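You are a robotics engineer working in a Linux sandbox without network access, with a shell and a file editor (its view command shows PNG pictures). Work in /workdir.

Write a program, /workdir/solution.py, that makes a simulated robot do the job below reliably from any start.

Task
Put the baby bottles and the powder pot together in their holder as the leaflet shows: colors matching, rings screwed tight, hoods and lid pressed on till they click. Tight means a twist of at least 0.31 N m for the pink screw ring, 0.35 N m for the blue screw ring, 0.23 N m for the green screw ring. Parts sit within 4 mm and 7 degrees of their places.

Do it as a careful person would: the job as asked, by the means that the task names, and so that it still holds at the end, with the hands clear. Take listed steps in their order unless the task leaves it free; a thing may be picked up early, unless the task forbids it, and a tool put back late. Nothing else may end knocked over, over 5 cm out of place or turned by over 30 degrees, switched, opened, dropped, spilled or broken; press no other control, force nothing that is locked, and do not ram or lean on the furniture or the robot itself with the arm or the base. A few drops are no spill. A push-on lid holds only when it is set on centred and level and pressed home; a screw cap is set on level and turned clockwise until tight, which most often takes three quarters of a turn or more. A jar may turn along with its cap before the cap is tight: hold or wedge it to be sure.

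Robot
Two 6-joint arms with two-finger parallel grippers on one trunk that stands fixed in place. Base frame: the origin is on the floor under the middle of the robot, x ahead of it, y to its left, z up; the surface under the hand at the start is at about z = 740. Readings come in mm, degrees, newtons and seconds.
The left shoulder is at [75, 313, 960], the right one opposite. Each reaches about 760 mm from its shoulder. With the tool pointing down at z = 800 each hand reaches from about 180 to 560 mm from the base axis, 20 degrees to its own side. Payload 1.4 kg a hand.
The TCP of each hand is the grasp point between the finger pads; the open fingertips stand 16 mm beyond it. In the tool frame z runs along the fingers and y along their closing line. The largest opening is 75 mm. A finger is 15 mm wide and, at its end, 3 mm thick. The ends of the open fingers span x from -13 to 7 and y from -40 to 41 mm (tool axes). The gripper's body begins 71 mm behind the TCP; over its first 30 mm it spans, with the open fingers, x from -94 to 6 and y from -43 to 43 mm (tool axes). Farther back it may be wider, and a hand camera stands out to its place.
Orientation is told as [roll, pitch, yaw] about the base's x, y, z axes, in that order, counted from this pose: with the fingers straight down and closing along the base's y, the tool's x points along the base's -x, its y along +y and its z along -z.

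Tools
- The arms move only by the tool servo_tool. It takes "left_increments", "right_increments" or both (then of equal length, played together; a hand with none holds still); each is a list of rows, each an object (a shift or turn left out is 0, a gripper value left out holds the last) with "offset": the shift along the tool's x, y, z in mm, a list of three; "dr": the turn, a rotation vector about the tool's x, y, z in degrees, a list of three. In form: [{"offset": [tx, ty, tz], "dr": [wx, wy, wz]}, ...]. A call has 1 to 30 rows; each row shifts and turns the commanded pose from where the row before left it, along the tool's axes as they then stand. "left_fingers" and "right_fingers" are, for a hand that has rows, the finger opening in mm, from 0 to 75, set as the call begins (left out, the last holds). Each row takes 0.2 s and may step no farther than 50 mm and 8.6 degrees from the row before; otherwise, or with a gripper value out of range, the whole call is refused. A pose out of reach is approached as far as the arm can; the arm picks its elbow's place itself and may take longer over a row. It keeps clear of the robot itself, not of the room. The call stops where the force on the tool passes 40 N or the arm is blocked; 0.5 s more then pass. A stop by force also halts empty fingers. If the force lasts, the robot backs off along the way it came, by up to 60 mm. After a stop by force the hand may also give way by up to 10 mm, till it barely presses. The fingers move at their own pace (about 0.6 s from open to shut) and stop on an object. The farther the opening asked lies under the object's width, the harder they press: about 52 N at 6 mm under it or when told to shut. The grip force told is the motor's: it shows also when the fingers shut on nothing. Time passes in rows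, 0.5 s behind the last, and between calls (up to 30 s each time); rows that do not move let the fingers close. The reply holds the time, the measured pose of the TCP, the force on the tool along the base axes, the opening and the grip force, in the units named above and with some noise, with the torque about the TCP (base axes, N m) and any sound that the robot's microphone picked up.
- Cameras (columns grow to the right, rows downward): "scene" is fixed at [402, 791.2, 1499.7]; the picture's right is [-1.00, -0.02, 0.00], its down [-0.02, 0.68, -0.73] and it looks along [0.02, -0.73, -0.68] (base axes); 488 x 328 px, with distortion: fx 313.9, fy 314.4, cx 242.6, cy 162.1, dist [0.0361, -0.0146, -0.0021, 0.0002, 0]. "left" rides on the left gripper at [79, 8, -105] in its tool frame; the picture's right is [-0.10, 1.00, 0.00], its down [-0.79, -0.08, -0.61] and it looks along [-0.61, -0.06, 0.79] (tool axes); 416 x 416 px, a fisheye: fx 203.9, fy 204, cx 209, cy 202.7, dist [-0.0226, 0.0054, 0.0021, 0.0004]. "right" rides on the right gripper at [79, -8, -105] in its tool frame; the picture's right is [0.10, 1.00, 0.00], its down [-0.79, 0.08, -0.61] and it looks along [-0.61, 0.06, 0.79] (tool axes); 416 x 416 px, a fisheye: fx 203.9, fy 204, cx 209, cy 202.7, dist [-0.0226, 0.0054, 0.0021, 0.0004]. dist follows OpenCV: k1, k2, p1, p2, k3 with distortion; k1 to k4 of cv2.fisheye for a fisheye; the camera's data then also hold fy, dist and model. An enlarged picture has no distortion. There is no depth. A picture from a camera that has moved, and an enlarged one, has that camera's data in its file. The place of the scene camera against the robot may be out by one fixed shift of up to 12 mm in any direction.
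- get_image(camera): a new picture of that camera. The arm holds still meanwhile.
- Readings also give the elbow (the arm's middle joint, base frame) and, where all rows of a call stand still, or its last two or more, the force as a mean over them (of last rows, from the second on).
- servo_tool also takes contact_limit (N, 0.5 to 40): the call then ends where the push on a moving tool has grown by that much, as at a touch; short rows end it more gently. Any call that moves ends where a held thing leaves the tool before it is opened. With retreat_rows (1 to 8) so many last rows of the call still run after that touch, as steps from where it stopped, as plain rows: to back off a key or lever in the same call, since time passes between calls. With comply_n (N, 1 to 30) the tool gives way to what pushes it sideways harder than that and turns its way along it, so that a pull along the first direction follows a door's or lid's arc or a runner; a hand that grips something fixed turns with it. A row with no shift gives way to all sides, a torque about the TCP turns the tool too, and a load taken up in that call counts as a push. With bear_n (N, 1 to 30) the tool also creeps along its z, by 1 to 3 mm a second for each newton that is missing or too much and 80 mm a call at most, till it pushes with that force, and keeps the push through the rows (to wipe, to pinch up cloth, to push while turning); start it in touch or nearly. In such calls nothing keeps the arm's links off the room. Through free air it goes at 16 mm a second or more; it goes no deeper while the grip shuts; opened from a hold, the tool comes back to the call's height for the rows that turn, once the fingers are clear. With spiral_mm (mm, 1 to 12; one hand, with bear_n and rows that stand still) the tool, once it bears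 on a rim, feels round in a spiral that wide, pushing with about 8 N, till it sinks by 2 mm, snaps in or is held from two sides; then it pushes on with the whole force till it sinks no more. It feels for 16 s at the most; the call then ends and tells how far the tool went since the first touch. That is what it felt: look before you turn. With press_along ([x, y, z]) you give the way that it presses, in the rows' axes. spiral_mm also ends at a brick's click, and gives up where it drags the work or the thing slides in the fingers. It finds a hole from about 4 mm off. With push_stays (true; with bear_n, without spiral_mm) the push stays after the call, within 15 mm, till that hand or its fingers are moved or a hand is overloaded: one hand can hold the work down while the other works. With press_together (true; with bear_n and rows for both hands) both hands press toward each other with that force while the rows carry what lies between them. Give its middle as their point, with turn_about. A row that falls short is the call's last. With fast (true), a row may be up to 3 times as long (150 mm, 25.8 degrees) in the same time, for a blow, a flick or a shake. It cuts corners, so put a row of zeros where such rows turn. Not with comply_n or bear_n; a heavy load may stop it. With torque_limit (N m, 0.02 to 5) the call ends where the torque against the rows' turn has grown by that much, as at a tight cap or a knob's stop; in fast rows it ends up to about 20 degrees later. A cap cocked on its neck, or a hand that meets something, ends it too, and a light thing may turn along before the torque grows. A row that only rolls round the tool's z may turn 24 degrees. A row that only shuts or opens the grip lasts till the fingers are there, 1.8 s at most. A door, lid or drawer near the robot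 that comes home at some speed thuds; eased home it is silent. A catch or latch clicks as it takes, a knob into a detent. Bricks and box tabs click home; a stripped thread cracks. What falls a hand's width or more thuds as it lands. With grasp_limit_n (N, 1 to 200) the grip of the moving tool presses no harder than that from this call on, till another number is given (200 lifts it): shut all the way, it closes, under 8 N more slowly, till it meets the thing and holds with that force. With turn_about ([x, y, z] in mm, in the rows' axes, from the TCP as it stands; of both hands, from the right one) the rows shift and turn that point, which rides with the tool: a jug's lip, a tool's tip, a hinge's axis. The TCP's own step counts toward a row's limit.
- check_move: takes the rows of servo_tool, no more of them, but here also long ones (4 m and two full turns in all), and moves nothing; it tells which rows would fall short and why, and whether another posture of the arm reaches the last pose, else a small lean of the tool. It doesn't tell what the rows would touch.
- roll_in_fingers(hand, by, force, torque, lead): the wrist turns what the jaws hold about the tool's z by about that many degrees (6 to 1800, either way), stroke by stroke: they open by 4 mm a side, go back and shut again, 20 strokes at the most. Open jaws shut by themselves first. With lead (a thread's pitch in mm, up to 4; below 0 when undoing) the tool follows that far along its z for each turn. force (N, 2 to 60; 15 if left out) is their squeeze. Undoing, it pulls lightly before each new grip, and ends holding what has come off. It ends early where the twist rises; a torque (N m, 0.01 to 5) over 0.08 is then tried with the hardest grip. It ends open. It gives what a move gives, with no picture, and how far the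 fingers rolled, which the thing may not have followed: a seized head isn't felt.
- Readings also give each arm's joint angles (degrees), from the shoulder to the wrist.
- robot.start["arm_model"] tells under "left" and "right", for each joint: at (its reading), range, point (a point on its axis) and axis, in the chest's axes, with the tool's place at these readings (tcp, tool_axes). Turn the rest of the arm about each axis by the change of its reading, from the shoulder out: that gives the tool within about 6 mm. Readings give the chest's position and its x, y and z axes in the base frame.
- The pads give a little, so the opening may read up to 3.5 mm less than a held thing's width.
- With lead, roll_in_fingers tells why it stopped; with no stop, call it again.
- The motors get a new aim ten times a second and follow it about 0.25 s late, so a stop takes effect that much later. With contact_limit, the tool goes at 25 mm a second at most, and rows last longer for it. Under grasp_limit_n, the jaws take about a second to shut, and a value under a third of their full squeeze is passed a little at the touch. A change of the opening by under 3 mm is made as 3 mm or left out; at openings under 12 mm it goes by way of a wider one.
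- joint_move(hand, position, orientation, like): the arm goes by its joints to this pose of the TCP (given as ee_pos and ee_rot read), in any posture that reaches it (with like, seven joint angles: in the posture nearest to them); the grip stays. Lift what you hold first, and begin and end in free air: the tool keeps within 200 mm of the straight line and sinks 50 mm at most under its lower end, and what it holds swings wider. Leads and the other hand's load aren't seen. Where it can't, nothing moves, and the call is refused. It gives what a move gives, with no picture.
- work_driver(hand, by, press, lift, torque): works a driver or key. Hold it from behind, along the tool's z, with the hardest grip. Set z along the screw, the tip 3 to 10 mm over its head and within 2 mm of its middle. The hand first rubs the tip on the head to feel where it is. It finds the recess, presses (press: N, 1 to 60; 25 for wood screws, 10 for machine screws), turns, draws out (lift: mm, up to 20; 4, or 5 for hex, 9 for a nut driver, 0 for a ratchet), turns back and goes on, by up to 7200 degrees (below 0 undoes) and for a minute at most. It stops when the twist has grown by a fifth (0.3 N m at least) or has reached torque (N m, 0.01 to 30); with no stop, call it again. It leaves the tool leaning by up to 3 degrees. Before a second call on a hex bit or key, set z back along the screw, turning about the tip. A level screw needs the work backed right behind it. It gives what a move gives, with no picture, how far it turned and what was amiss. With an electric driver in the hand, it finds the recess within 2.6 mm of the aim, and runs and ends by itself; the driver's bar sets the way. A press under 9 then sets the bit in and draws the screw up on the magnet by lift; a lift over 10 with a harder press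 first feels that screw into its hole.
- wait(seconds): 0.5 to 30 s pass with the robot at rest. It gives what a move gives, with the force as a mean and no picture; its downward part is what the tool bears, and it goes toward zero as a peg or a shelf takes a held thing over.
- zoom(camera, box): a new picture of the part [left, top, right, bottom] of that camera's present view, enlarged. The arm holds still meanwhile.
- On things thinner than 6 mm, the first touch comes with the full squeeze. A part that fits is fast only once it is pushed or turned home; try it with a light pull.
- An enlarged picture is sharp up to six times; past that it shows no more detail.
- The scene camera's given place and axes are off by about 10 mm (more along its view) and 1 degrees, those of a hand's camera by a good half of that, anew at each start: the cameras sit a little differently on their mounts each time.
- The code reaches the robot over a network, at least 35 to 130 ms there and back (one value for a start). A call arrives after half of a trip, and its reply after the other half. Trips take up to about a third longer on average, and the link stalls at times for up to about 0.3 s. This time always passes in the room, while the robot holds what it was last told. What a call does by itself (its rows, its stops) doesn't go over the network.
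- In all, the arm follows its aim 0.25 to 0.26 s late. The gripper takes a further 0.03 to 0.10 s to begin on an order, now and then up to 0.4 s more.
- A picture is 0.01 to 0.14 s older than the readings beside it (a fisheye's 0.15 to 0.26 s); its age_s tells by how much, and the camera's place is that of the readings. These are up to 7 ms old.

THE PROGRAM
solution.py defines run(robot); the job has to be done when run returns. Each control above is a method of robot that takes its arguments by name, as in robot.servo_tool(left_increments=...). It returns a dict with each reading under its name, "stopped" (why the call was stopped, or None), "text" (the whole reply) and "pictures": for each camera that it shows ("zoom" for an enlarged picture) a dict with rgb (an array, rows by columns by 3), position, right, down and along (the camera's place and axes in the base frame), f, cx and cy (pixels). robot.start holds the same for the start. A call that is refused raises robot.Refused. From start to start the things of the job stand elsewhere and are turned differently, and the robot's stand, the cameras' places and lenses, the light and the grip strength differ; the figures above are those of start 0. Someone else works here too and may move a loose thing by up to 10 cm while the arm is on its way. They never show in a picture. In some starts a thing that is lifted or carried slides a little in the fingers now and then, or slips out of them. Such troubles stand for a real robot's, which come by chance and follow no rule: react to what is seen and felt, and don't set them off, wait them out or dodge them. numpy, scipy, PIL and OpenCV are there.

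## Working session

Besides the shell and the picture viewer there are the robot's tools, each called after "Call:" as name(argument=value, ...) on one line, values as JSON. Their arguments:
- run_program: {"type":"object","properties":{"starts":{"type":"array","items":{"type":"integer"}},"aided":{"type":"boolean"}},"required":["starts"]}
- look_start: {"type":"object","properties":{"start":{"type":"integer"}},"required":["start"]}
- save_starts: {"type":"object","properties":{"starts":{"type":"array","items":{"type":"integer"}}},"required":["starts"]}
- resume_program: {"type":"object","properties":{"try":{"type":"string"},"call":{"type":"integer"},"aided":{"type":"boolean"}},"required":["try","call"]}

Start 0 reads:
time: 0.0
left_ee_pos: [238.4, 491.2, 1004.4]
left_ee_rot: [0.9, 0.1, 0.2]
left_ft_force: [-0.1, 0.1, -0.1]
left_ft_torque: [0.01, 0.03, 0.01]
left_gripper_width: 75.0
left_grasp_force: 0.0
left_joint angles: [-40.3, 4.4, 0.0, 94.5, 80.6, 90.7, -40.1]
left_elbow: [91.0, 325.9, 1222.9]
right_ee_pos: [283.4, -432.4, 993.4]
right_ee_rot: [-0.7, 0.3, -0.4]
right_ft_force: [0.4, 0.9, -0.6]
right_ft_torque: [-0.01, 0.02, 0.01]
right_gripper_width: 75.0
right_grasp_force: 0.1
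right_joint angles: [-26.0, 5.7, 0.0, 95.6, 78.7, 90.7, -25.6]
right_elbow: [102.1, -319.9, 1222.9]
chest position: [-0.1, -0.1, 960.0]
chest axes: [[1.0, -0.0004, 0.0], [0.0004, 1.0, 0.0], [0.0, 0.0, 1.0]]
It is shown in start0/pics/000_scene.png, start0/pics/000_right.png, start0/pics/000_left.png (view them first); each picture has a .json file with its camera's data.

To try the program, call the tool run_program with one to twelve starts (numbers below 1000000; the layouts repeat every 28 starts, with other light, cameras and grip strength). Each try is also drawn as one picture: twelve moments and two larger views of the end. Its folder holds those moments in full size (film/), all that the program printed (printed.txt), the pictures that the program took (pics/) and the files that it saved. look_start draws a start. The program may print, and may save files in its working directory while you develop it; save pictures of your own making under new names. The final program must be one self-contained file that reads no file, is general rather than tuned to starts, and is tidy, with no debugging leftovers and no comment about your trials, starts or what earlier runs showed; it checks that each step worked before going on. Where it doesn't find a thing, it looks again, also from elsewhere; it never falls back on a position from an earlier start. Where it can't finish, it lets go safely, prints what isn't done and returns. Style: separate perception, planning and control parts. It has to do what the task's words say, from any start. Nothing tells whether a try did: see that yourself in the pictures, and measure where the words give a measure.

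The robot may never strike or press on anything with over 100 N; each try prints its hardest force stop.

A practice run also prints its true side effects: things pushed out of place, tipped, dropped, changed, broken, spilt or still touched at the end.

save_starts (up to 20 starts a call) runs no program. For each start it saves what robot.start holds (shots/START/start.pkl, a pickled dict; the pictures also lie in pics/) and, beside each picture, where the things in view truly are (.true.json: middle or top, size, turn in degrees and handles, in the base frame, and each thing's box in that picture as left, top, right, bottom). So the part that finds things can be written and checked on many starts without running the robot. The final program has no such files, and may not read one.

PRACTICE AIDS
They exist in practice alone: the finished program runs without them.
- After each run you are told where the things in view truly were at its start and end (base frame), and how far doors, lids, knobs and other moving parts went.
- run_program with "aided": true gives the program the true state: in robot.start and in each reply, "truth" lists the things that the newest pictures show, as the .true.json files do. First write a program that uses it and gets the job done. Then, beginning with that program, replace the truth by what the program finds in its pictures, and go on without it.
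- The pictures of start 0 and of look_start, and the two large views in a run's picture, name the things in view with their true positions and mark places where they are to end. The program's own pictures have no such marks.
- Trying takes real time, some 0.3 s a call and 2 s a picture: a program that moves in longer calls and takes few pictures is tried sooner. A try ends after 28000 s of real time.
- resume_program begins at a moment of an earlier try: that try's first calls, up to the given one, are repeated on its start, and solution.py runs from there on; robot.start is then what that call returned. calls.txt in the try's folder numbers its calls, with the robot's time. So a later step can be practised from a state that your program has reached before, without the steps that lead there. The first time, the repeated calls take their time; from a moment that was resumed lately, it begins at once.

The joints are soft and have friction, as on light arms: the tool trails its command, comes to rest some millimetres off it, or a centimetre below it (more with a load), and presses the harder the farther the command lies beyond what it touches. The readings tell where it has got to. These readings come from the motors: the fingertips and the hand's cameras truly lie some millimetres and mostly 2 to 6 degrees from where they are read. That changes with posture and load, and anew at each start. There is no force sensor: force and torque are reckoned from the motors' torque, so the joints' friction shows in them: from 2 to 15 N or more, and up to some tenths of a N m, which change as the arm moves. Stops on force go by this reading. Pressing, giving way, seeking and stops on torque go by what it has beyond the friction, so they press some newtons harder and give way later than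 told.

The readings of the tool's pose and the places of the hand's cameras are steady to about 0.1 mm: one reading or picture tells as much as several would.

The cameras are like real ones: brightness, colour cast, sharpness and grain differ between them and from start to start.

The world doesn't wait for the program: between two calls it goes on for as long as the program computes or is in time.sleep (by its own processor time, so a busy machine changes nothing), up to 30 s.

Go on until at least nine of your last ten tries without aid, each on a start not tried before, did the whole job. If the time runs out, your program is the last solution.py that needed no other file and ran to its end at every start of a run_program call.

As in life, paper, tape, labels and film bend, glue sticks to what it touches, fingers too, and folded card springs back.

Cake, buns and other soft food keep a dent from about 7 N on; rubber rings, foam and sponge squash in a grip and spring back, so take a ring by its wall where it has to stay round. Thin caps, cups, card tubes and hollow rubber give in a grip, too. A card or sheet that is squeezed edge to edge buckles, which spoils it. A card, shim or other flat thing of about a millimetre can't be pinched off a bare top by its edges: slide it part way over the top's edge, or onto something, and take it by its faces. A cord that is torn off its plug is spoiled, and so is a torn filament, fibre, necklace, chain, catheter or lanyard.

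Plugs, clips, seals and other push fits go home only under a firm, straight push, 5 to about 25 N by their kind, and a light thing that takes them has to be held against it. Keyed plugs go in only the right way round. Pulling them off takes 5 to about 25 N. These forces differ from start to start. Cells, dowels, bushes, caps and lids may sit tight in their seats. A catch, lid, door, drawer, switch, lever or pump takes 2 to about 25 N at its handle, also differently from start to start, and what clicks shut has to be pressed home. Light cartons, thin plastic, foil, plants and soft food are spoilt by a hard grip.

```bash
cd /workdir; ls -laR . | head -50; cat start0/pics/*.json; nproc; free -g; python3 -c "import numpy, scipy, cv2, PIL; print(numpy.__version__, scipy.__version__, cv2.__version__, PIL.__version__)"; python3 --version; pip list 2>/dev/null
```

```text
.:
total 16
drwxr-xr-x  4 agent agent 4096 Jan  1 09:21 .
drwxr-xr-x 22 root  root  4096 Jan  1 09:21 ..
drwxr-xr-x  2 agent agent 4096 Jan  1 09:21 pics
drwxr-xr-x  3 agent agent 4096 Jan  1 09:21 start0

./pics:
total 8
drwxr-xr-x 2 agent agent 4096 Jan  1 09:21 .
drwxr-xr-x 4 agent agent 4096 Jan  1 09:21 ..

./start0:
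total 12
drwxr-xr-x 3 agent agent 4096 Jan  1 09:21 .
drwxr-xr-x 4 agent agent 4096 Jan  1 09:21 ..
drwxr-xr-x 2 agent agent 4096 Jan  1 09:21 pics

./start0/pics:
total 756
drwxr-xr-x 2 agent agent   4096 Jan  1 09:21 .
drwxr-xr-x 3 agent agent   4096 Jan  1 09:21 ..
-rw-r--r-- 1 agent agent    271 Jan  1  1970 000_left.json
-rw-r--r-- 1 agent agent 272931 Jan  1  1970 000_left.png
-rw-r--r-- 1 agent agent    274 Jan  1  1970 000_right.json
-rw-r--r-- 1 agent agent 232820 Jan  1  1970 000_right.png
-rw-r--r-- 1 agent agent    275 Jan  1  1970 000_scene.json
-rw-r--r-- 1 agent agent 244412 Jan  1  1970 000_scene.png
{"position": [159.9, 497.0, 1109.4], "right": [0.0927, 0.9956, 0.014], "down": [0.7888, -0.082, 0.6091], "along": [0.6076, -0.0455, -0.7929], "f": 203.9, "cx": 209.0, "cy": 202.7, "fy": 204.0, "dist": [-0.0226, 0.0054, 0.0021, 0.0004], "model": "fisheye", "age_s": 0.213}{"position": [205.3, -438.1, 1098.7], "right": [-0.0925, 0.9956, -0.0119], "down": [0.7905, 0.0807, 0.6071], "along": [0.6054, 0.0468, -0.7945], "f": 203.9, "cx": 209.0, "cy": 202.7, "fy": 204.0, "dist": [-0.0226, 0.0054, 0.0021, 0.0004], "model": "fisheye", "age_s": 0.185}{"position": [402.0, 791.2, 1499.7], "right": [-0.9997, -0.0232, 0.0], "down": [-0.0158, 0.678, -0.7349], "along": [0.0171, -0.7347, -0.6781], "f": 313.9, "cx": 242.6, "cy": 162.1, "fy": 314.4, "dist": [0.0361, -0.0146, -0.0021, 0.0002, 0], "model": "radial", "age_s": 0.048}2
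               total        used        free      shared  buff/cache   available
Mem:               3           0           3           0           0           3
Swap:              0           0           0
2.3.5 1.16.1 4.12.0 12.3.0
Python 3.13.15
```

View /workdir/start0/pics/000_scene.png

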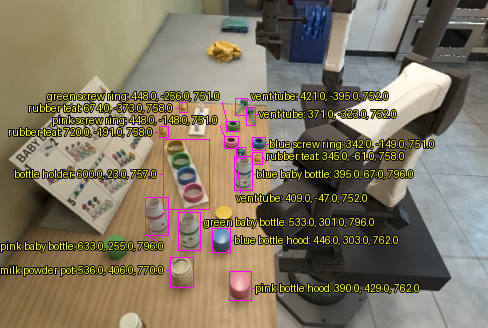

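View /workdir/start0/pics/000_right.png

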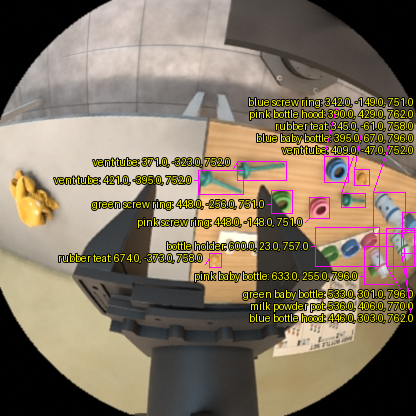

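View /workdir/start0/pics/000_left.png

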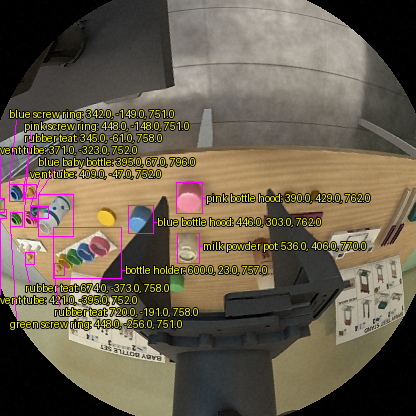

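Call:
save_starts(starts=[0,1,2,3,4,5,6,7,8,9,10,11,12,13])

```text
shots/0: start.pkl, pics/000_scene.true.json, pics/000_right.true.json, pics/000_left.true.json
shots/1: start.pkl, pics/000_scene.true.json, pics/000_right.true.json, pics/000_left.true.json
shots/2: start.pkl, pics/000_scene.true.json, pics/000_right.true.json, pics/000_left.true.json
shots/3: start.pkl, pics/000_scene.true.json, pics/000_right.true.json, pics/000_left.true.json
shots/4: start.pkl, pics/000_scene.true.json, pics/000_right.true.json, pics/000_left.true.json
shots/5: start.pkl, pics/000_scene.true.json, pics/000_right.true.json, pics/000_left.true.json
shots/6: start.pkl, pics/000_scene.true.json, pics/000_right.true.json, pics/000_left.true.json
shots/7: start.pkl, pics/000_scene.true.json, pics/000_right.true.json, pics/000_left.true.json
shots/8: start.pkl, pics/000_scene.true.json, pics/000_right.true.json, pics/000_left.true.json
shots/9: start.pkl, pics/000_scene.true.json, pics/000_right.true.json, pics/000_left.true.json
shots/10: start.pkl, pics/000_scene.true.json, pics/000_right.true.json, pics/000_left.true.json
shots/11: start.pkl, pics/000_scene.true.json, pics/000_right.true.json, pics/000_left.true.json
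shots/12: start.pkl, pics/000_scene.true.json, pics/000_right.true.json, pics/000_left.true.json
shots/13: start.pkl, pics/000_scene.true.json, pics/000_right.true.json, pics/000_left.true.json
```

Call:
look_start(start=1)

```text
time: 0.0
left_ee_pos: [319.2, 237.2, 1023.6]
left_ee_rot: [0.3, -0.9, -0.1]
left_ft_force: [1.3, -0.4, 0.0]
left_ft_torque: [-0.01, 0.0, 0.01]
left_gripper_width: 75.0
left_grasp_force: 0.0
left_joint angles: [11.9, 8.2, 0.0, 85.7, 85.3, 90.5, 11.8]
left_elbow: [116.9, 288.0, 1221.0]
right_ee_pos: [287.9, -423.6, 958.9]
right_ee_rot: [-0.8, 1.2, -0.3]
right_ft_force: [-0.9, 0.3, 0.1]
right_ft_torque: [0.01, -0.01, -0.02]
right_gripper_width: 75.0
right_grasp_force: 0.0
right_joint angles: [-23.8, 6.7, 0.0, 102.5, 71.6, 91.2, -23.5]
right_elbow: [107.0, -320.9, 1222.0]
chest position: [-0.2, 0.0, 960.0]
chest axes: [[1.0, -0.0004, 0.0], [0.0004, 1.0, 0.0], [0.0, 0.0, 1.0]]
pictures: runs/002_start1/pics/000_scene.png, runs/002_start1/pics/000_right.png, runs/002_start1/pics/000_left.png
```

```bash
cd /workdir; ls shots/0 shots/0/pics; cat shots/0/pics/000_scene.true.json; echo; python3 -c "
import pickle
d=pickle.load(open('shots/0/start.pkl','rb'))
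for k,v in d.items():
    if k=='pictures':
        for c,p in v.items():
            print(c,{a:(b.shape if hasattr(b,'shape') and a=='rgb' else b) for a,b in p.items()})
    else: print(k,repr(v))
"
```

```text
shots/0:
pics
start.pkl

shots/0/pics:
000_left.json
000_left.png
000_left.true.json
000_right.json
000_right.png
000_right.true.json
000_scene.json
000_scene.png
000_scene.true.json
{"time_s": 0.0, "things": [{"name": "bottle holder", "centre": [600.0, 23.0, 757.0], "size": [320.0, 80.0, 34.0], "yaw": -66.0, "tilt": 0, "foot_top_z": [740.0, 774.0], "box": [163, 139, 209, 209]}, {"name": "pink baby bottle", "centre": [633.0, 255.0, 796.0], "size": [52.0, 51.0, 112.0], "yaw": 160.0, "tilt": 0, "foot_top_z": [740.0, 852.0], "box": [145, 197, 168, 235]}, {"name": "vent tube", "centre": [409.0, -47.0, 752.0], "size": [35.0, 35.0, 100.0], "yaw": 4.0, "tilt": 81, "foot_top_z": [720.0, 784.0], "box": [236, 147, 245, 158]}, {"name": "rubber teat", "centre": [674.0, -373.0, 758.0], "size": [35.0, 35.0, 36.0], "yaw": 14.0, "tilt": 0, "foot_top_z": [740.0, 776.0], "box": [179, 102, 187, 112]}, {"name": "blue baby bottle", "centre": [395.0, 67.0, 796.0], "size": [52.0, 51.0, 112.0], "yaw": 125.0, "tilt": 0, "foot_top_z": [740.0, 852.0], "box": [234, 156, 252, 190]}, {"name": "vent tube", "centre": [371.0, -323.0, 752.0], "size": [35.0, 35.0, 100.0], "yaw": 7.0, "tilt": 81, "foot_top_z": [720.0, 784.0], "box": [246, 107, 255, 125]}, {"name": "rubber teat", "centre": [345.0, -61.0, 758.0], "size": [35.0, 35.0, 36.0], "yaw": -119.0, "tilt": 0, "foot_top_z": [740.0, 776.0], "box": [252, 152, 262, 164]}, {"name": "green baby bottle", "centre": [533.0, 301.0, 796.0], "size": [52.0, 51.0, 112.0], "yaw": -98.0, "tilt": 0, "foot_top_z": [740.0, 852.0], "box": [178, 212, 200, 250]},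 {"name": "vent tube", "centre": [421.0, -395.0, 752.0], "size": [35.0, 35.0, 100.0], "yaw": -19.0, "tilt": 81, "foot_top_z": [723.0, 781.0], "box": [235, 98, 247, 115]}, {"name": "rubber teat", "centre": [720.0, -191.0, 758.0], "size": [35.0, 35.0, 36.0], "yaw": -131.0, "tilt": 0, "foot_top_z": [740.0, 776.0], "box": [159, 126, 168, 137]}, {"name": "milk powder pot", "centre": [536.0, 406.0, 770.0], "size": [52.0, 52.0, 61.0], "yaw": -33.0, "tilt": 0, "foot_top_z": [740.0, 801.0], "box": [170, 257, 193, 287]}, {"name": "pink screw ring", "centre": [448.0, -148.0, 751.0], "size": [52.0, 51.0, 22.0], "yaw": -165.0, "tilt": 0, "foot_top_z": [740.0, 761.0], "box": [224, 136, 238, 148]}, {"name": "pink bottle hood", "centre": [390.0, 429.0, 762.0], "size": [52.0, 52.0, 45.0], "yaw": 141.0, "tilt": 0, "foot_top_z": [740.0, 785.0], "box": [229, 271, 251, 300]}, {"name": "blue screw ring", "centre": [342.0, -149.0, 751.0], "size": [52.0, 51.0, 22.0], "yaw": -34.0, "tilt": 0, "foot_top_z": [740.0, 761.0], "box": [252, 137, 265, 150]}, {"name": "blue bottle hood", "centre": [446.0, 303.0, 762.0], "size": [52.0, 52.0, 45.0], "yaw": -9.0, "tilt": 0, "foot_top_z": [740.0, 785.0], "box": [212, 228, 230, 252]}, {"name": "green screw ring", "centre": [448.0, -256.0, 751.0], "size": [52.0, 51.0, 22.0], "yaw": 102.0, "tilt": 0, "foot_top_z": [740.0, 761.0], "box": [226, 121, 239, 131]}]}
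stopped None
text 'time: 0.0\nleft_ee_pos: [238.4, 491.2, 1004.4]\nleft_ee_rot: [0.9, 0.1, 0.2]\nleft_ft_force: [-0.1, 0.1, -0.1]\nleft_ft_torque: [0.01, 0.03, 0.01]\nleft_gripper_width: 75.0\nleft_grasp_force: 0.0\nleft_joint angles: [-40.3, 4.4, 0.0, 94.5, 80.6, 90.7, -40.1]\nleft_elbow: [91.0, 325.9, 1222.9]\nright_ee_pos: [283.4, -432.4, 993.4]\nright_ee_rot: [-0.7, 0.3, -0.4]\nright_ft_force: [0.4, 0.9, -0.6]\nright_ft_torque: [-0.01, 0.02, 0.01]\nright_gripper_width: 75.0\nright_grasp_force: 0.1\nright_joint angles: [-26.0, 5.7, 0.0, 95.6, 78.7, 90.7, -25.6]\nright_elbow: [102.1, -319.9, 1222.9]\nchest position: [-0.1, -0.1, 960.0]\nchest axes: [[1.0, -0.0004, 0.0], [0.0004, 1.0, 0.0], [0.0, 0.0, 1.0]]'
time 0.0
left_ee_pos [238.4, 491.2, 1004.4]
left_ee_rot [0.9, 0.1, 0.2]
left_ft_force [-0.1, 0.1, -0.1]
left_ft_torque [0.01, 0.03, 0.01]
left_gripper_width 75.0
left_grasp_force 0.0
left_joint angles [-40.3, 4.4, 0.0, 94.5, 80.6, 90.7, -40.1]
left_elbow [91.0, 325.9, 1222.9]
right_ee_pos [283.4, -432.4, 993.4]
right_ee_rot [-0.7, 0.3, -0.4]
right_ft_force [0.4, 0.9, -0.6]
right_ft_torque [-0.01, 0.02, 0.01]
right_gripper_width 75.0
right_grasp_force 0.1
right_joint angles [-26.0, 5.7, 0.0, 95.6, 78.7, 90.7, -25.6]
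right_elbow [102.1, -319.9, 1222.9]
chest position [-0.1, -0.1, 960.0]
chest axes [[1.0, -0.0004, 0.0], [0.0004, 1.0, 0.0], [0.0, 0.0, 1.0]]
scene {'position': array([ 402. ,  791.2, 1499.7]), 'right': array([-0.9997, -0.0232,  0.    ]), 'down': array([-0.0158,  0.678 , -0.7349]), 'along': array([ 0.0171, -0.7347, -0.6781]), 'f': 313.9, 'cx': 242.6, 'cy': 162.1, 'fy': 314.4, 'dist': array([ 0.0361, -0.0146, -0.0021,  0.0002,  0.    ]), 'model': 'radial', 'age_s': 0.048, 'rgb': (328, 488, 3)}
right {'position': array([ 205.3, -438.1, 1098.7]), 'right': array([-0.0925,  0.9956, -0.0119]), 'down': array([0.7905, 0.0807, 0.6071]), 'along': array([ 0.6054,  0.0468, -0.7945]), 'f': 203.9, 'cx': 209.0, 'cy': 202.7, 'fy': 204.0, 'dist': array([-0.0226,  0.0054,  0.0021,  0.0004]), 'model': 'fisheye', 'age_s': 0.185, 'rgb': (416, 416, 3)}
left {'position': array([ 159.9,  497. , 1109.4]), 'right': array([0.0927, 0.9956, 0.014 ]), 'down': array([ 0.7888, -0.082 ,  0.6091]), 'along': array([ 0.6076, -0.0455, -0.7929]), 'f': 203.9, 'cx': 209.0, 'cy': 202.7, 'fy': 204.0, 'dist': array([-0.0226,  0.0054,  0.0021,  0.0004]), 'model': 'fisheye', 'age_s': 0.213, 'rgb': (416, 416, 3)}
arm_model {'left': {'at': [-40.32, 4.36, 0.0, 94.55, 80.61, 90.72, -40.14], 'range': [[-148.0, 173.0], [-88.0, 118.0], [0.0, 0.0], [2.0, 175.0], [-88.0, 88.0], [2.0, 178.0], [-118.0, 118.0]], 'point': [[60.0, 300.0, -40.9], [75.3, 312.9, 0.0], [75.3, 312.9, 0.0], [90.6, 325.9, 263.2], [282.2, 488.5, 284.6], [312.8, 514.5, 210.9], [282.6, 489.5, 175.3]], 'axis': [[0.0, 0.0, -1.0], [-0.647, 0.7625, 0.0], [0.0, 0.0, 0.0], [-0.647, 0.7625, 0.0], [-0.647, 0.7625, 0.0], [0.7624, 0.647, 0.0084], [0.0018, -0.015, 0.9999]], 'slides': [False, False, False, False, False, False, False], 'tcp': [238.4, 491.3, 44.4], 'tool_axes':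 [[-1.0, -0.0031, 0.0017], [-0.0031, 0.9999, 0.015], [-0.0018, 0.015, -0.9999]]}, 'right': {'at': [-25.98, 5.72, 0.0, 95.58, 78.66, 90.71, -25.61], 'range': [[-148.0, 173.0], [-88.0, 118.0], [0.0, 0.0], [2.0, 175.0], [-88.0, 88.0], [2.0, 178.0], [-118.0, 118.0]], 'point': [[60.0, -300.0, -40.9], [78.0, -308.7, 0.0], [78.0, -308.7, 0.0], [101.7, -320.3, 262.7], [328.2, -430.7, 273.5], [363.7, -448.0, 199.5], [328.1, -431.1, 164.2]], 'axis': [[0.0, 0.0, 1.0], [0.438, 0.899, 0.0], [0.0, 0.0, 0.0], [0.438, 0.899, 0.0], [0.438, 0.899, 0.0], [-0.899, 0.438, -0.0006], [-0.0049, -0.0114, -0.9999]], 'slides': [False, False, False, False, False, False, False], 'tcp': [283.4, -432.3, 33.4], 'tool_axes': [[-1.0, 0.0065, 0.0048], [0.0064, 0.9999, -0.0114], [-0.0049, -0.0114, -0.9999]]}}
```

View /workdir/runs/002_start1/pics/000_scene.png

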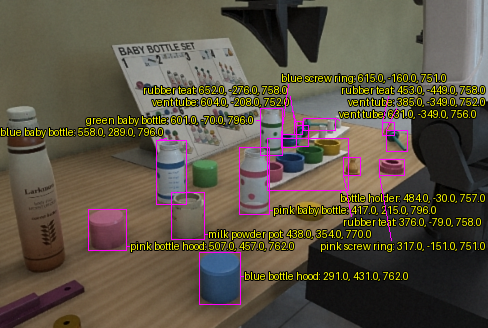

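Call:
save_starts(starts=[14,15,16,17,18,19,20,21,22,23,24,25,26,27,28,29,56])

```text
shots/14: start.pkl, pics/000_scene.true.json, pics/000_right.true.json, pics/000_left.true.json
shots/15: start.pkl, pics/000_scene.true.json, pics/000_right.true.json, pics/000_left.true.json
shots/16: start.pkl, pics/000_scene.true.json, pics/000_right.true.json, pics/000_left.true.json
shots/17: start.pkl, pics/000_scene.true.json, pics/000_right.true.json, pics/000_left.true.json
shots/18: start.pkl, pics/000_scene.true.json, pics/000_right.true.json, pics/000_left.true.json
shots/19: start.pkl, pics/000_scene.true.json, pics/000_right.true.json, pics/000_left.true.json
shots/20: start.pkl, pics/000_scene.true.json, pics/000_right.true.json, pics/000_left.true.json
shots/21: start.pkl, pics/000_scene.true.json, pics/000_right.true.json, pics/000_left.true.json
shots/22: start.pkl, pics/000_scene.true.json, pics/000_right.true.json, pics/000_left.true.json
shots/23: start.pkl, pics/000_scene.true.json, pics/000_right.true.json, pics/000_left.true.json
shots/24: start.pkl, pics/000_scene.true.json, pics/000_right.true.json, pics/000_left.true.json
shots/25: start.pkl, pics/000_scene.true.json, pics/000_right.true.json, pics/000_left.true.json
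shots/26: start.pkl, pics/000_scene.true.json, pics/000_right.true.json, pics/000_left.true.json
shots/27: start.pkl, pics/000_scene.true.json, pics/000_right.true.json, pics/000_left.true.json
shots/28: start.pkl, pics/000_scene.true.json, pics/000_right.true.json, pics/000_left.true.json
shots/29: start.pkl, pics/000_scene.true.json, pics/000_right.true.json, pics/000_left.true.json
shots/56: start.pkl, pics/000_scene.true.json, pics/000_right.true.json, pics/000_left.true.json
```

```bash
cd /workdir; mkdir -p dev view; cat > dev/mont.py <<'E'
import sys,pickle,numpy as np,cv2
from PIL import Image
def mont(ims,cols,out,scale=1):
    h=max(i.shape[0] for i in ims); w=max(i.shape[1] for i in ims)
    rows=(len(ims)+cols-1)//cols
    M=np.zeros((rows*h,cols*w,3),np.uint8)
    for k,i in enumerate(ims):
        M[(k//cols)*h:(k//cols)*h+i.shape[0],(k%cols)*w:(k%cols)*w+i.shape[1]]=i
    if scale!=1: M=cv2.resize(M,None,fx=scale,fy=scale,interpolation=cv2.INTER_CUBIC)
    Image.fromarray(M).save(out)
if __name__=='__main__':
    cam=sys.argv[1]; a,b=int(sys.argv[2]),int(sys.argv[3])
    ims=[]
    for s in range(a,b):
        d=pickle.load(open(f'shots/{s}/start.pkl','rb'))
        im=d['pictures'][cam]['rgb'].copy()
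        cv2.putText(im,str(s),(5,20),0,0.7,(255,255,0),2)
        ims.append(im)
        print(s,im.shape,d['pictures'][cam]['position'],d['pictures'][cam]['f'],d['left_ee_pos'],d['right_ee_pos'])
    mont(ims,4,f'view/m_{cam}_{a}.png')
E
python3 dev/mont.py scene 0 12
```

```text
0 (328, 488, 3) [ 402.   791.2 1499.7] 313.9 [238.4, 491.2, 1004.4] [283.4, -432.4, 993.4]
1 (328, 488, 3) [ -45.5  764.5 1090.3] 428.9 [319.2, 237.2, 1023.6] [287.9, -423.6, 958.9]
2 (328, 488, 3) [ -292.5 -1322.6  1725.7] 437.5 [329.3, 224.1, 994.7] [323.5, -89.4, 960.1]
3 (328, 488, 3) [ 218.5  773.3 1470.9] 340.7 [332.7, 215.7, 960.1] [285.1, -427.7, 956.6]
4 (328, 488, 3) [ -386.6 -1242.2  1858.6] 437.5 [292.3, 407.9, 956.3] [331.6, -214.3, 960.9]
5 (328, 488, 3) [ 153.7 -973.6 1752.8] 437.5 [311.8, 117.8, 992.5] [259.9, -465.8, 959.8]
6 (328, 488, 3) [  99.4 -573.  1638.9] 305.7 [355.9, 239.3, 986.9] [299.2, -402.5, 956.4]
7 (328, 488, 3) [ 332.7  658.7 1438.3] 364.0 [305.3, 130.4, 961.7] [271.5, -445.2, 1013.0]
8 (328, 488, 3) [   45.1 -1147.   1595.5] 437.5 [305.0, 135.8, 960.7] [311.7, -122.3, 983.8]
9 (328, 488, 3) [ 166.3  338.3 1863.5] 340.1 [189.3, 624.4, 960.1] [314.1, -348.9, 958.7]
10 (328, 488, 3) [-325.2 1151.1 1842.8] 437.5 [339.4, 205.7, 961.2] [269.2, -450.5, 958.5]
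11 (328, 488, 3) [ 121.8 -460.1 1644. ] 320.4 [323.1, 229.7, 992.1] [282.3, -427.8, 957.9]
```

View /workdir/view/m_scene_0.png

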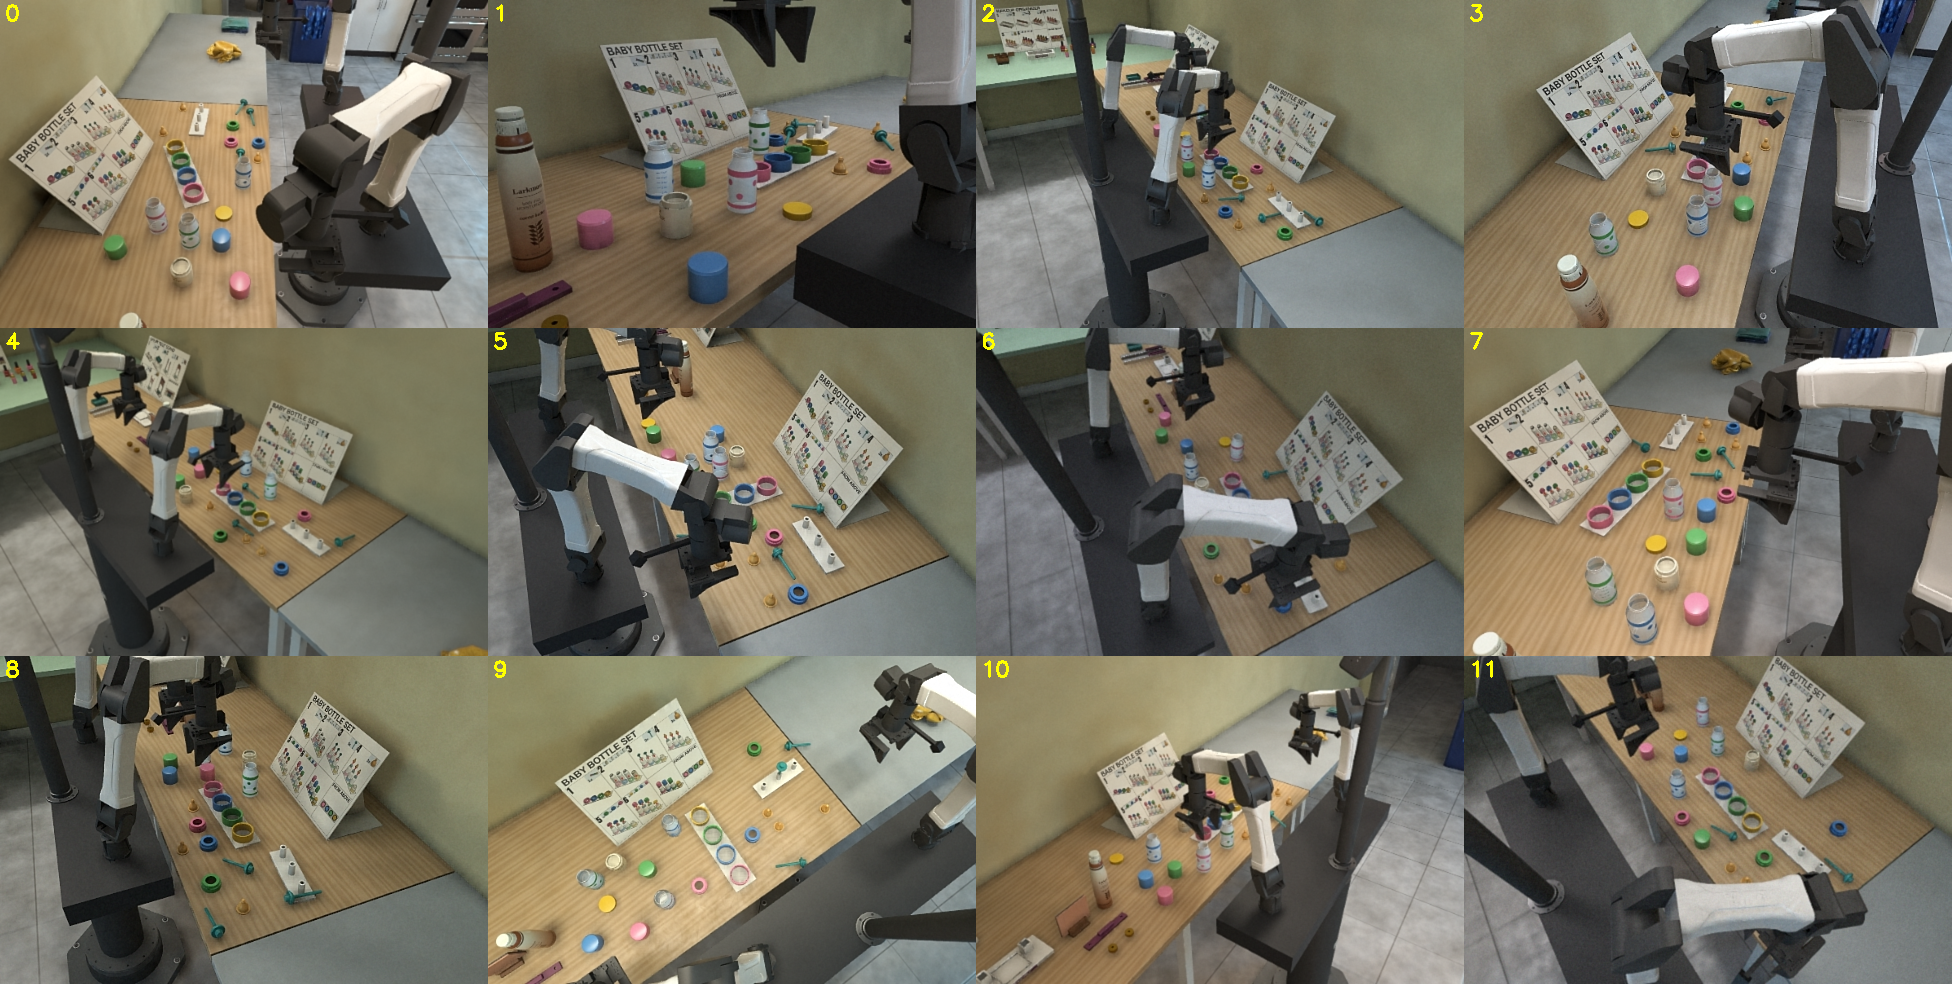

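```bash
cd /workdir; python3 dev/mont.py scene 12 28; python3 dev/mont.py left 0 12 >/dev/null;  python3 dev/mont.py right 0 12 >/dev/null
```

```text
12 (328, 488, 3) [  126.2 -1012.4  1774.2] 437.5 [320.7, 103.2, 961.3] [287.4, -161.4, 995.1]
13 (328, 488, 3) [  313.1 -1006.8  1407.3] 348.9 [295.8, 403.3, 956.7] [257.8, -587.7, 961.5]
14 (328, 488, 3) [-291.   945.5 2147.9] 437.5 [293.3, 413.9, 960.1] [322.5, -227.0, 960.0]
15 (328, 488, 3) [ 277.  -806.6 1676.4] 316.0 [290.2, 415.0, 960.0] [225.4, -505.9, 959.5]
16 (328, 488, 3) [  271.2 -1012.6  1731.9] 413.1 [308.4, 132.3, 961.2] [271.1, -449.8, 959.3]
17 (328, 488, 3) [  82.5 -953.7 1111.4] 437.5 [249.3, 479.7, 958.7] [275.6, -446.9, 995.7]
18 (328, 488, 3) [ 208.9  138.5 1784.8] 330.0 [315.5, 106.2, 962.5] [260.2, -460.0, 959.2]
19 (328, 488, 3) [   73.1 -1052.3  1530.7] 437.5 [354.9, 174.3, 961.8] [311.3, -122.5, 961.8]
20 (328, 488, 3) [  -5.8 -346.8 2119.1] 437.5 [271.9, 43.1, 961.1] [312.9, -241.7, 960.3]
21 (328, 488, 3) [  87.3  792.1 1377.8] 347.9 [341.7, 198.3, 962.1] [282.1, -435.6, 1000.0]
22 (328, 488, 3) [ -92.4 -813.5 1998.9] 437.5 [306.4, 137.5, 990.9] [344.7, -192.3, 960.2]
23 (328, 488, 3) [ 166.7   20.5 1792.9] 367.5 [314.6, 241.5, 982.9] [289.2, -424.5, 1002.9]
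24 (328, 488, 3) [ -73.4 1101.8 1576.9] 437.5 [291.7, 269.2, 959.6] [295.7, -401.6, 956.5]
25 (328, 488, 3) [  79.6  878.9 1634.5] 437.5 [327.0, 82.8, 961.5] [297.6, -152.0, 982.2]
26 (328, 488, 3) [1.8000e+00 1.1221e+03 2.1186e+03] 437.5 [290.3, 170.2, 987.3] [315.3, -116.6, 961.6]
27 (328, 488, 3) [  98.6  919.4 1560.8] 437.5 [273.8, 36.4, 961.4] [226.0, -500.1, 993.0]
```

View /workdir/view/m_scene_12.png

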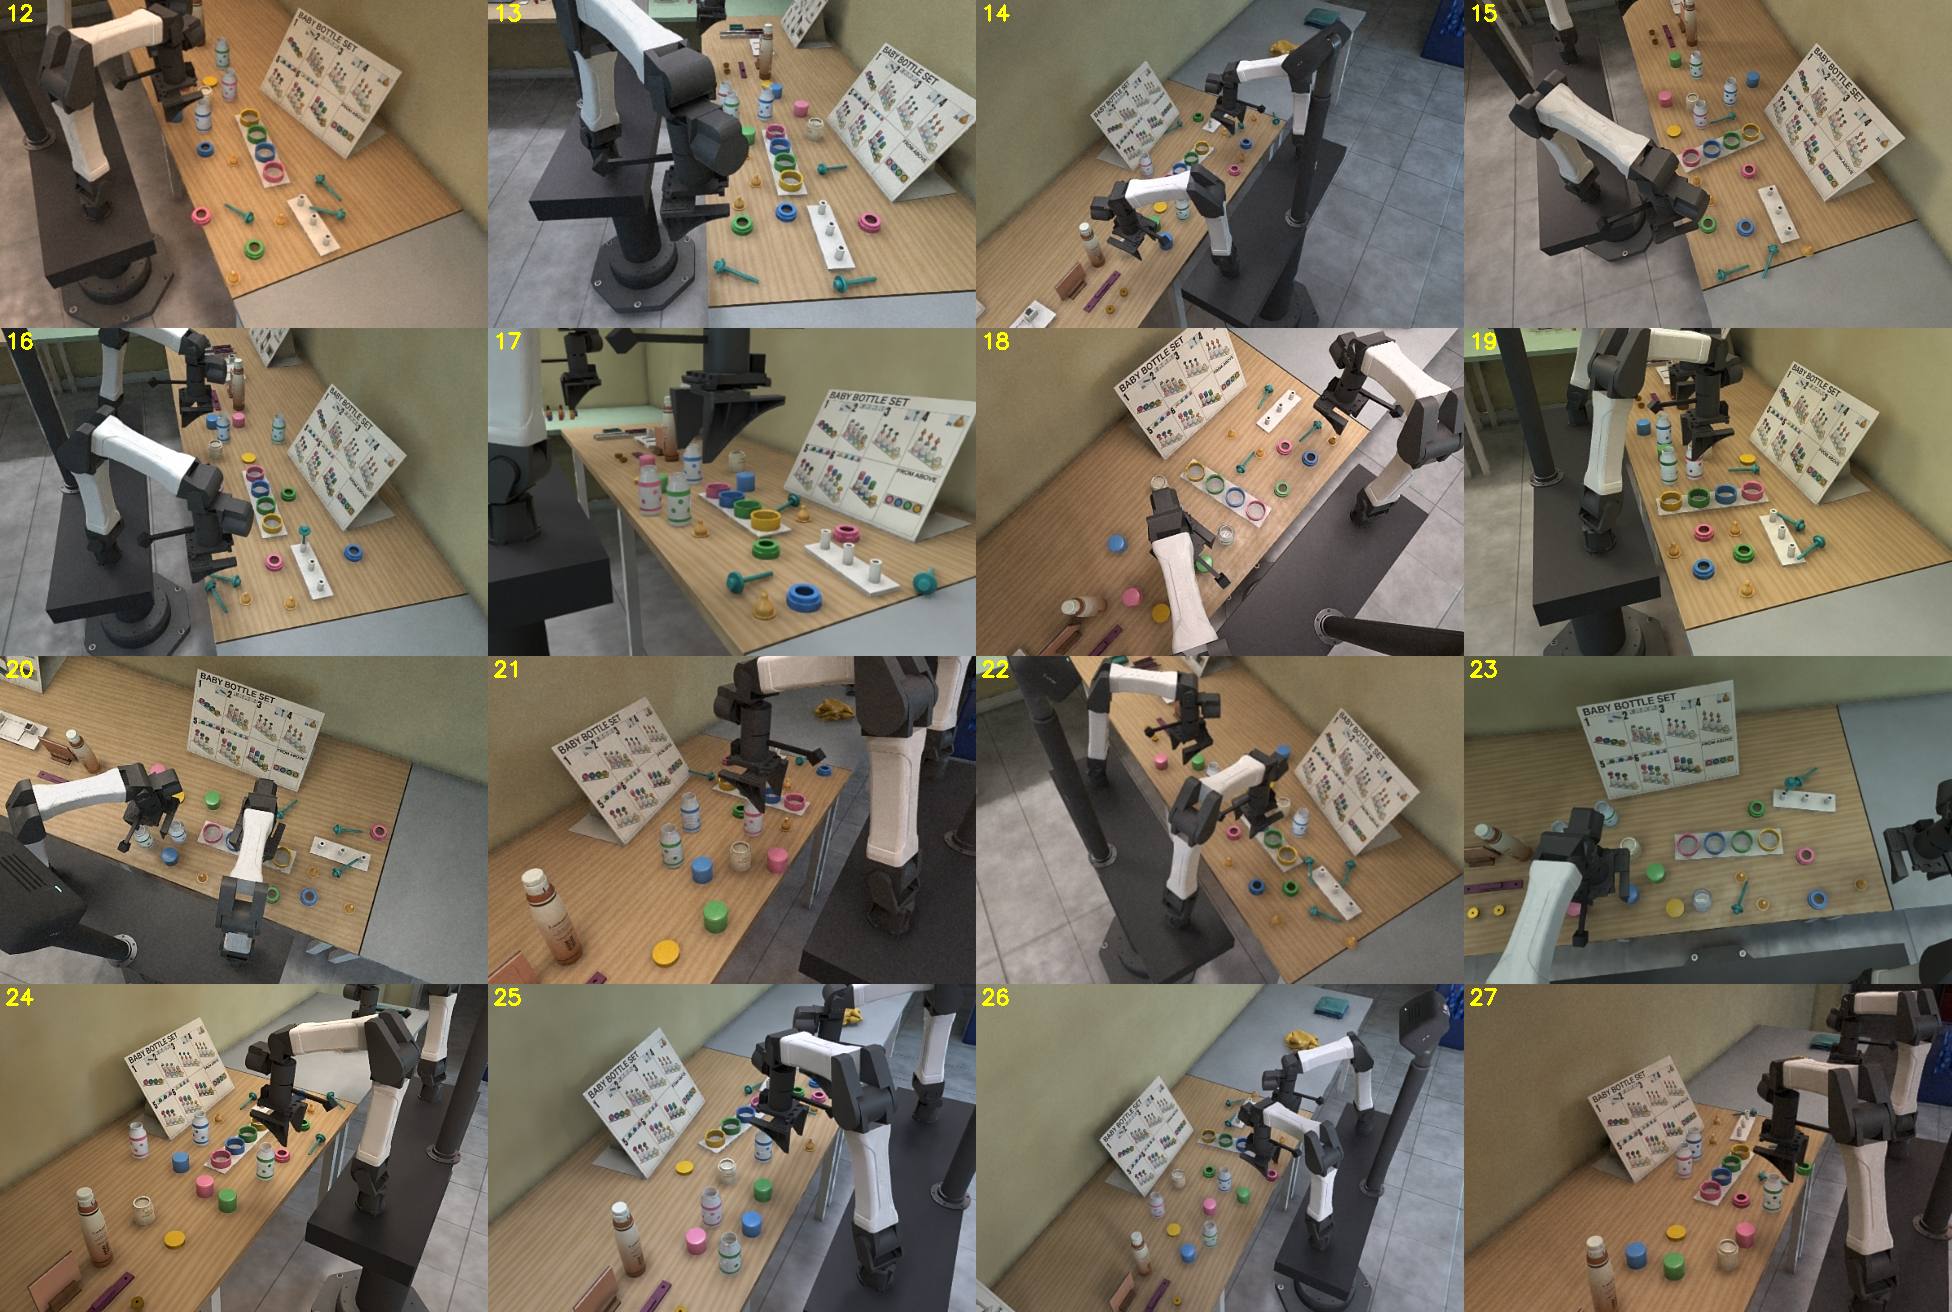

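```bash
cd /workdir; cat > solution.py <<'E'
def run(robot):
    for box in ([110,30,270,170],[110,40,195,110],[165,40,250,110],[125,95,210,165],[185,90,270,160],[260,105,350,175],[340,115,420,185],[140,135,280,240]):
        r=robot.zoom(camera='scene',box=box)
        print(r['text'], {k:(v.shape if k=='rgb' else v) for k,v in r['pictures']['zoom'].items()})
E
python3 - <<'E'
import json,glob
names={}
for s in range(28):
    seen={}
    for c in ('scene','left','right'):
        for t in json.load(open(f'/workdir/shots/{s}/pics/000_{c}.true.json'))['things']:
            seen[(t['name'],tuple(t['centre']))]=t
    for t in seen.values(): names.setdefault(t['name'],[]).append(t)
import numpy as np
for n,l in names.items():
    c=np.array([t['centre'] for t in l]); print(n,len(l),c.min(0),c.max(0),set(tuple(t['size']) for t in l),set(t['tilt'] for t in l), set(k for t in l for k in t))
E
```

```text
bottle holder 28 [ 389. -203.  757.] [732. 205. 757.] {(320.0, 80.0, 34.0)} {0} {'name', 'size', 'yaw', 'foot_top_z', 'centre', 'box', 'tilt'}
pink baby bottle 28 [321. -96. 796.] [779. 442. 796.] {(52.0, 51.0, 112.0)} {0} {'name', 'size', 'yaw', 'foot_top_z', 'centre', 'box', 'tilt'}
vent tube 83 [ 229. -623.  748.] [800.  47. 800.] {(35.0, 35.0, 100.0)} {0, 3, 74, 75, 81, 86, 87, 88, 94} {'name', 'size', 'yaw', 'foot_top_z', 'centre', 'box', 'tilt'}
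rubber teat 84 [ 231. -626.  758.] [720.  39. 758.] {(35.0, 35.0, 36.0)} {0} {'name', 'size', 'yaw', 'foot_top_z', 'centre', 'box', 'tilt'}
blue baby bottle 28 [ 311. -200.  796.] [678. 411. 796.] {(52.0, 51.0, 112.0)} {0} {'name', 'size', 'yaw', 'foot_top_z', 'centre', 'box', 'tilt'}
green baby bottle 28 [ 290. -211.  796.] [673. 598. 796.] {(52.0, 51.0, 112.0)} {0} {'name', 'size', 'yaw', 'foot_top_z', 'centre', 'box', 'tilt'}
milk powder pot 28 [ 333. -174.  770.] [731. 542. 770.] {(52.0, 52.0, 61.0)} {0} {'name', 'size', 'yaw', 'foot_top_z', 'centre', 'box', 'tilt'}
pink screw ring 28 [ 306. -593.  751.] [723. 332. 751.] {(52.0, 51.0, 22.0)} {0} {'name', 'size', 'yaw', 'foot_top_z', 'centre', 'box', 'tilt'}
pink bottle hood 28 [318. -16. 762.] [652. 554. 762.] {(52.0, 52.0, 45.0)} {0} {'name', 'size', 'yaw', 'foot_top_z', 'centre', 'box', 'tilt'}
blue screw ring 28 [ 283. -532.  751.] [781.  92. 751.] {(52.0, 51.0, 22.0)} {0} {'name', 'size', 'yaw', 'foot_top_z', 'centre', 'box', 'tilt'}
blue bottle hood 28 [266. -24. 762.] [752. 688. 762.] {(52.0, 52.0, 45.0)} {0} {'name', 'size', 'yaw', 'foot_top_z', 'centre', 'box', 'tilt'}
green screw ring 28 [ 267. -489.  751.] [673. 112. 751.] {(52.0, 51.0, 22.0)} {0} {'name', 'size', 'yaw', 'foot_top_z', 'centre', 'box', 'tilt'}
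green bottle hood 1 [465. 255. 762.] [465. 255. 762.] {(52.0, 52.0, 45.0)} {0} {'name', 'size', 'yaw', 'foot_top_z', 'centre', 'box', 'tilt'}
```

Call:
run_program(starts=[1], aided=true)

```text
start 1: the program ran to its end; ended at 1 s after 8 calls; force stops 0; side effects: none; picture: runs/004_start1/film.png
truly, at the start (base frame, mm): bottle holder middle [484.0, -30.0, 757.0], turned -90.0 degrees; pink baby bottle middle [417.0, 215.0, 796.0], turned 59.0 degrees; vent tube middle [631.0, -349.0, 756.0], turned 135.0 degrees; rubber teat middle [376.0, -79.0, 758.0], turned 10.0 degrees; blue baby bottle middle [558.0, 289.0, 796.0], turned -125.0 degrees; vent tube middle [385.0, -349.0, 752.0], turned 47.0 degrees; rubber teat middle [453.0, -449.0, 758.0], turned 89.0 degrees; green baby bottle middle [601.0, -70.0, 796.0], turned -53.0 degrees; vent tube middle [604.0, -208.0, 752.0], turned 24.0 degrees; rubber teat middle [652.0, -276.0, 758.0], turned -88.0 degrees; milk powder pot middle [438.0, 354.0, 770.0], turned 147.0 degrees; pink screw ring middle [317.0, -151.0, 751.0], turned 71.0 degrees; pink bottle hood middle [507.0, 457.0, 762.0], turned 156.0 degrees; blue screw ring middle [615.0, -160.0, 751.0], turned -176.0 degrees; blue bottle hood middle [291.0, 431.0, 762.0], turned -160.0 degrees; green screw ring middle [283.0, -301.0, 751.0], turned -179.0 degrees
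truly, at the end (base frame, mm): bottle holder middle [484.0, -30.0, 757.0], turned -90.0 degrees; pink baby bottle middle [417.0, 215.0, 796.0], turned 59.0 degrees; vent tube middle [631.0, -349.0, 756.0], turned 135.0 degrees; rubber teat middle [376.0, -79.0, 758.0], turned 10.0 degrees; blue baby bottle middle [558.0, 289.0, 796.0], turned -125.0 degrees; vent tube middle [385.0, -349.0, 752.0], turned 47.0 degrees; rubber teat middle [453.0, -449.0, 758.0], turned 89.0 degrees; green baby bottle middle [601.0, -70.0, 796.0], turned -53.0 degrees; vent tube middle [604.0, -208.0, 752.0], turned 24.0 degrees; rubber teat middle [652.0, -276.0, 758.0], turned -88.0 degrees; milk powder pot middle [438.0, 354.0, 770.0], turned 147.0 degrees; pink screw ring middle [317.0, -151.0, 751.0], turned 71.0 degrees; pink bottle hood middle [507.0, 457.0, 762.0], turned 156.0 degrees; blue screw ring middle [615.0, -160.0, 751.0], turned -176.0 degrees; blue bottle hood middle [291.0, 431.0, 762.0], turned -160.0 degrees; green screw ring middle [283.0, -301.0, 751.0], turned -179.0 degrees
2.35 times; it has an f, cx and cy of its own {'position': array([ -45.5,  764.5, 1090.3]), 'right': array([-0.7473, -0.6644,  0.    ]), 'down': array([-0.2147,  0.2414, -0.9464]), 'along': array([ 0.6288, -0.7073, -0.3231]), 'f': 1009.3, 'cx': 367.3, 'cy': 308.7, 'age_s': 0.102, 'rgb': (327, 488, 3)}
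4.71 times; it has an f, cx and cy of its own {'position': array([ -45.5,  764.5, 1090.3]), 'right': array([-0.7473, -0.6644,  0.    ]), 'down': array([-0.2147,  0.2414, -0.9464]), 'along': array([ 0.6288, -0.7073, -0.3231]), 'f': 2018.6, 'cx': 666.3, 'cy': 570.8, 'age_s': 0.106, 'rgb': (327, 488, 3)}
4.71 times; it has an f, cx and cy of its own {'position': array([ -45.5,  764.5, 1090.3]), 'right': array([-0.7473, -0.6644,  0.    ]), 'down': array([-0.2147,  0.2414, -0.9464]), 'along': array([ 0.6288, -0.7073, -0.3231]), 'f': 2020.9, 'cx': 409.0, 'cy': 571.9, 'age_s': 0.089, 'rgb': (327, 488, 3)}
4.70 times; it has an f, cx and cy of its own {'position': array([ -45.5,  764.5, 1090.3]), 'right': array([-0.7473, -0.6644,  0.    ]), 'down': array([-0.2147,  0.2414, -0.9464]), 'along': array([ 0.6288, -0.7073, -0.3231]), 'f': 2013.9, 'cx': 595.8, 'cy': 313.6, 'age_s': 0.092, 'rgb': (327, 488, 3)}
4.70 times; it has an f, cx and cy of its own {'position': array([ -45.5,  764.5, 1090.3]), 'right': array([-0.7473, -0.6644,  0.    ]), 'down': array([-0.2147,  0.2414, -0.9464]), 'along': array([ 0.6288, -0.7073, -0.3231]), 'f': 2013.9, 'cx': 314.8, 'cy': 337.2, 'age_s': 0.096, 'rgb': (327, 488, 3)}
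4.69 times; it has an f, cx and cy of its own {'position': array([ -45.5,  764.5, 1090.3]), 'right': array([-0.7473, -0.6644,  0.    ]), 'down': array([-0.2147,  0.2414, -0.9464]), 'along': array([ 0.6288, -0.7073, -0.3231]), 'f': 2011.6, 'cx': -48.2, 'cy': 266.9, 'age_s': 0.113, 'rgb': (327, 488, 3)}
4.70 times; it has an f, cx and cy of its own {'position': array([ -45.5,  764.5, 1090.3]), 'right': array([-0.7473, -0.6644,  0.    ]), 'down': array([-0.2147,  0.2414, -0.9464]), 'along': array([ 0.6288, -0.7073, -0.3231]), 'f': 2013.9, 'cx': -398.3, 'cy': 219.9, 'age_s': 0.106, 'rgb': (327, 488, 3)}
3.12 times; it has an f, cx and cy of its own {'position': array([ -45.5,  764.5, 1090.3]), 'right': array([-0.7473, -0.6644,  0.    ]), 'down': array([-0.2147,  0.2414, -0.9464]), 'along': array([ 0.6288, -0.7073, -0.3231]), 'f': 1340.0, 'cx': 345.5, 'cy': 84.3, 'age_s': 0.11, 'rgb': (327, 488, 3)}
```

```bash
cd /workdir; ls -R runs/004_start1; cat runs/004_start1/calls.txt | cut -c1-200; python3 - <<'E'
import sys; sys.path.insert(0,'dev')
from mont import mont
import glob,numpy as np
from PIL import Image
f=sorted(glob.glob('runs/004_start1/pics/*zoom*.png'));print(f)
ims=[np.array(Image.open(x).convert('RGB')) for x in f]
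mont(ims[1:5],2,'view/a.png',2)
mont(ims[5:]+ims[:1],2,'view/b.png',2)
E
```

```text
runs/004_start1:
calls.txt
film
film.png
pics
printed.txt
solution.py

runs/004_start1/film:
00_0s.png
01_0s.png
02_0s.png
03_0s.png
04_0s.png
05_0s.png
06_1s.png
07_1s.png
08_1s.png
09_1s.png
10_1s.png
11_1s.png

runs/004_start1/pics:
000_left.json
000_left.png
000_right.json
000_right.png
000_scene.json
000_scene.png
001_zoom.json
001_zoom.png
002_zoom.json
002_zoom.png
003_zoom.json
003_zoom.png
004_zoom.json
004_zoom.png
005_zoom.json
005_zoom.png
006_zoom.json
006_zoom.png
007_zoom.json
007_zoom.png
008_zoom.json
008_zoom.png
1 0.0 s zoom
2 0.1 s zoom
3 0.2 s zoom
4 0.2 s zoom
5 0.3 s zoom
6 0.3 s zoom
7 0.4 s zoom
8 0.5 s zoom
['runs/004_start1/pics/001_zoom.png', 'runs/004_start1/pics/002_zoom.png', 'runs/004_start1/pics/003_zoom.png', 'runs/004_start1/pics/004_zoom.png', 'runs/004_start1/pics/005_zoom.png', 'runs/004_start1/pics/006_zoom.png', 'runs/004_start1/pics/007_zoom.png', 'runs/004_start1/pics/008_zoom.png']
```

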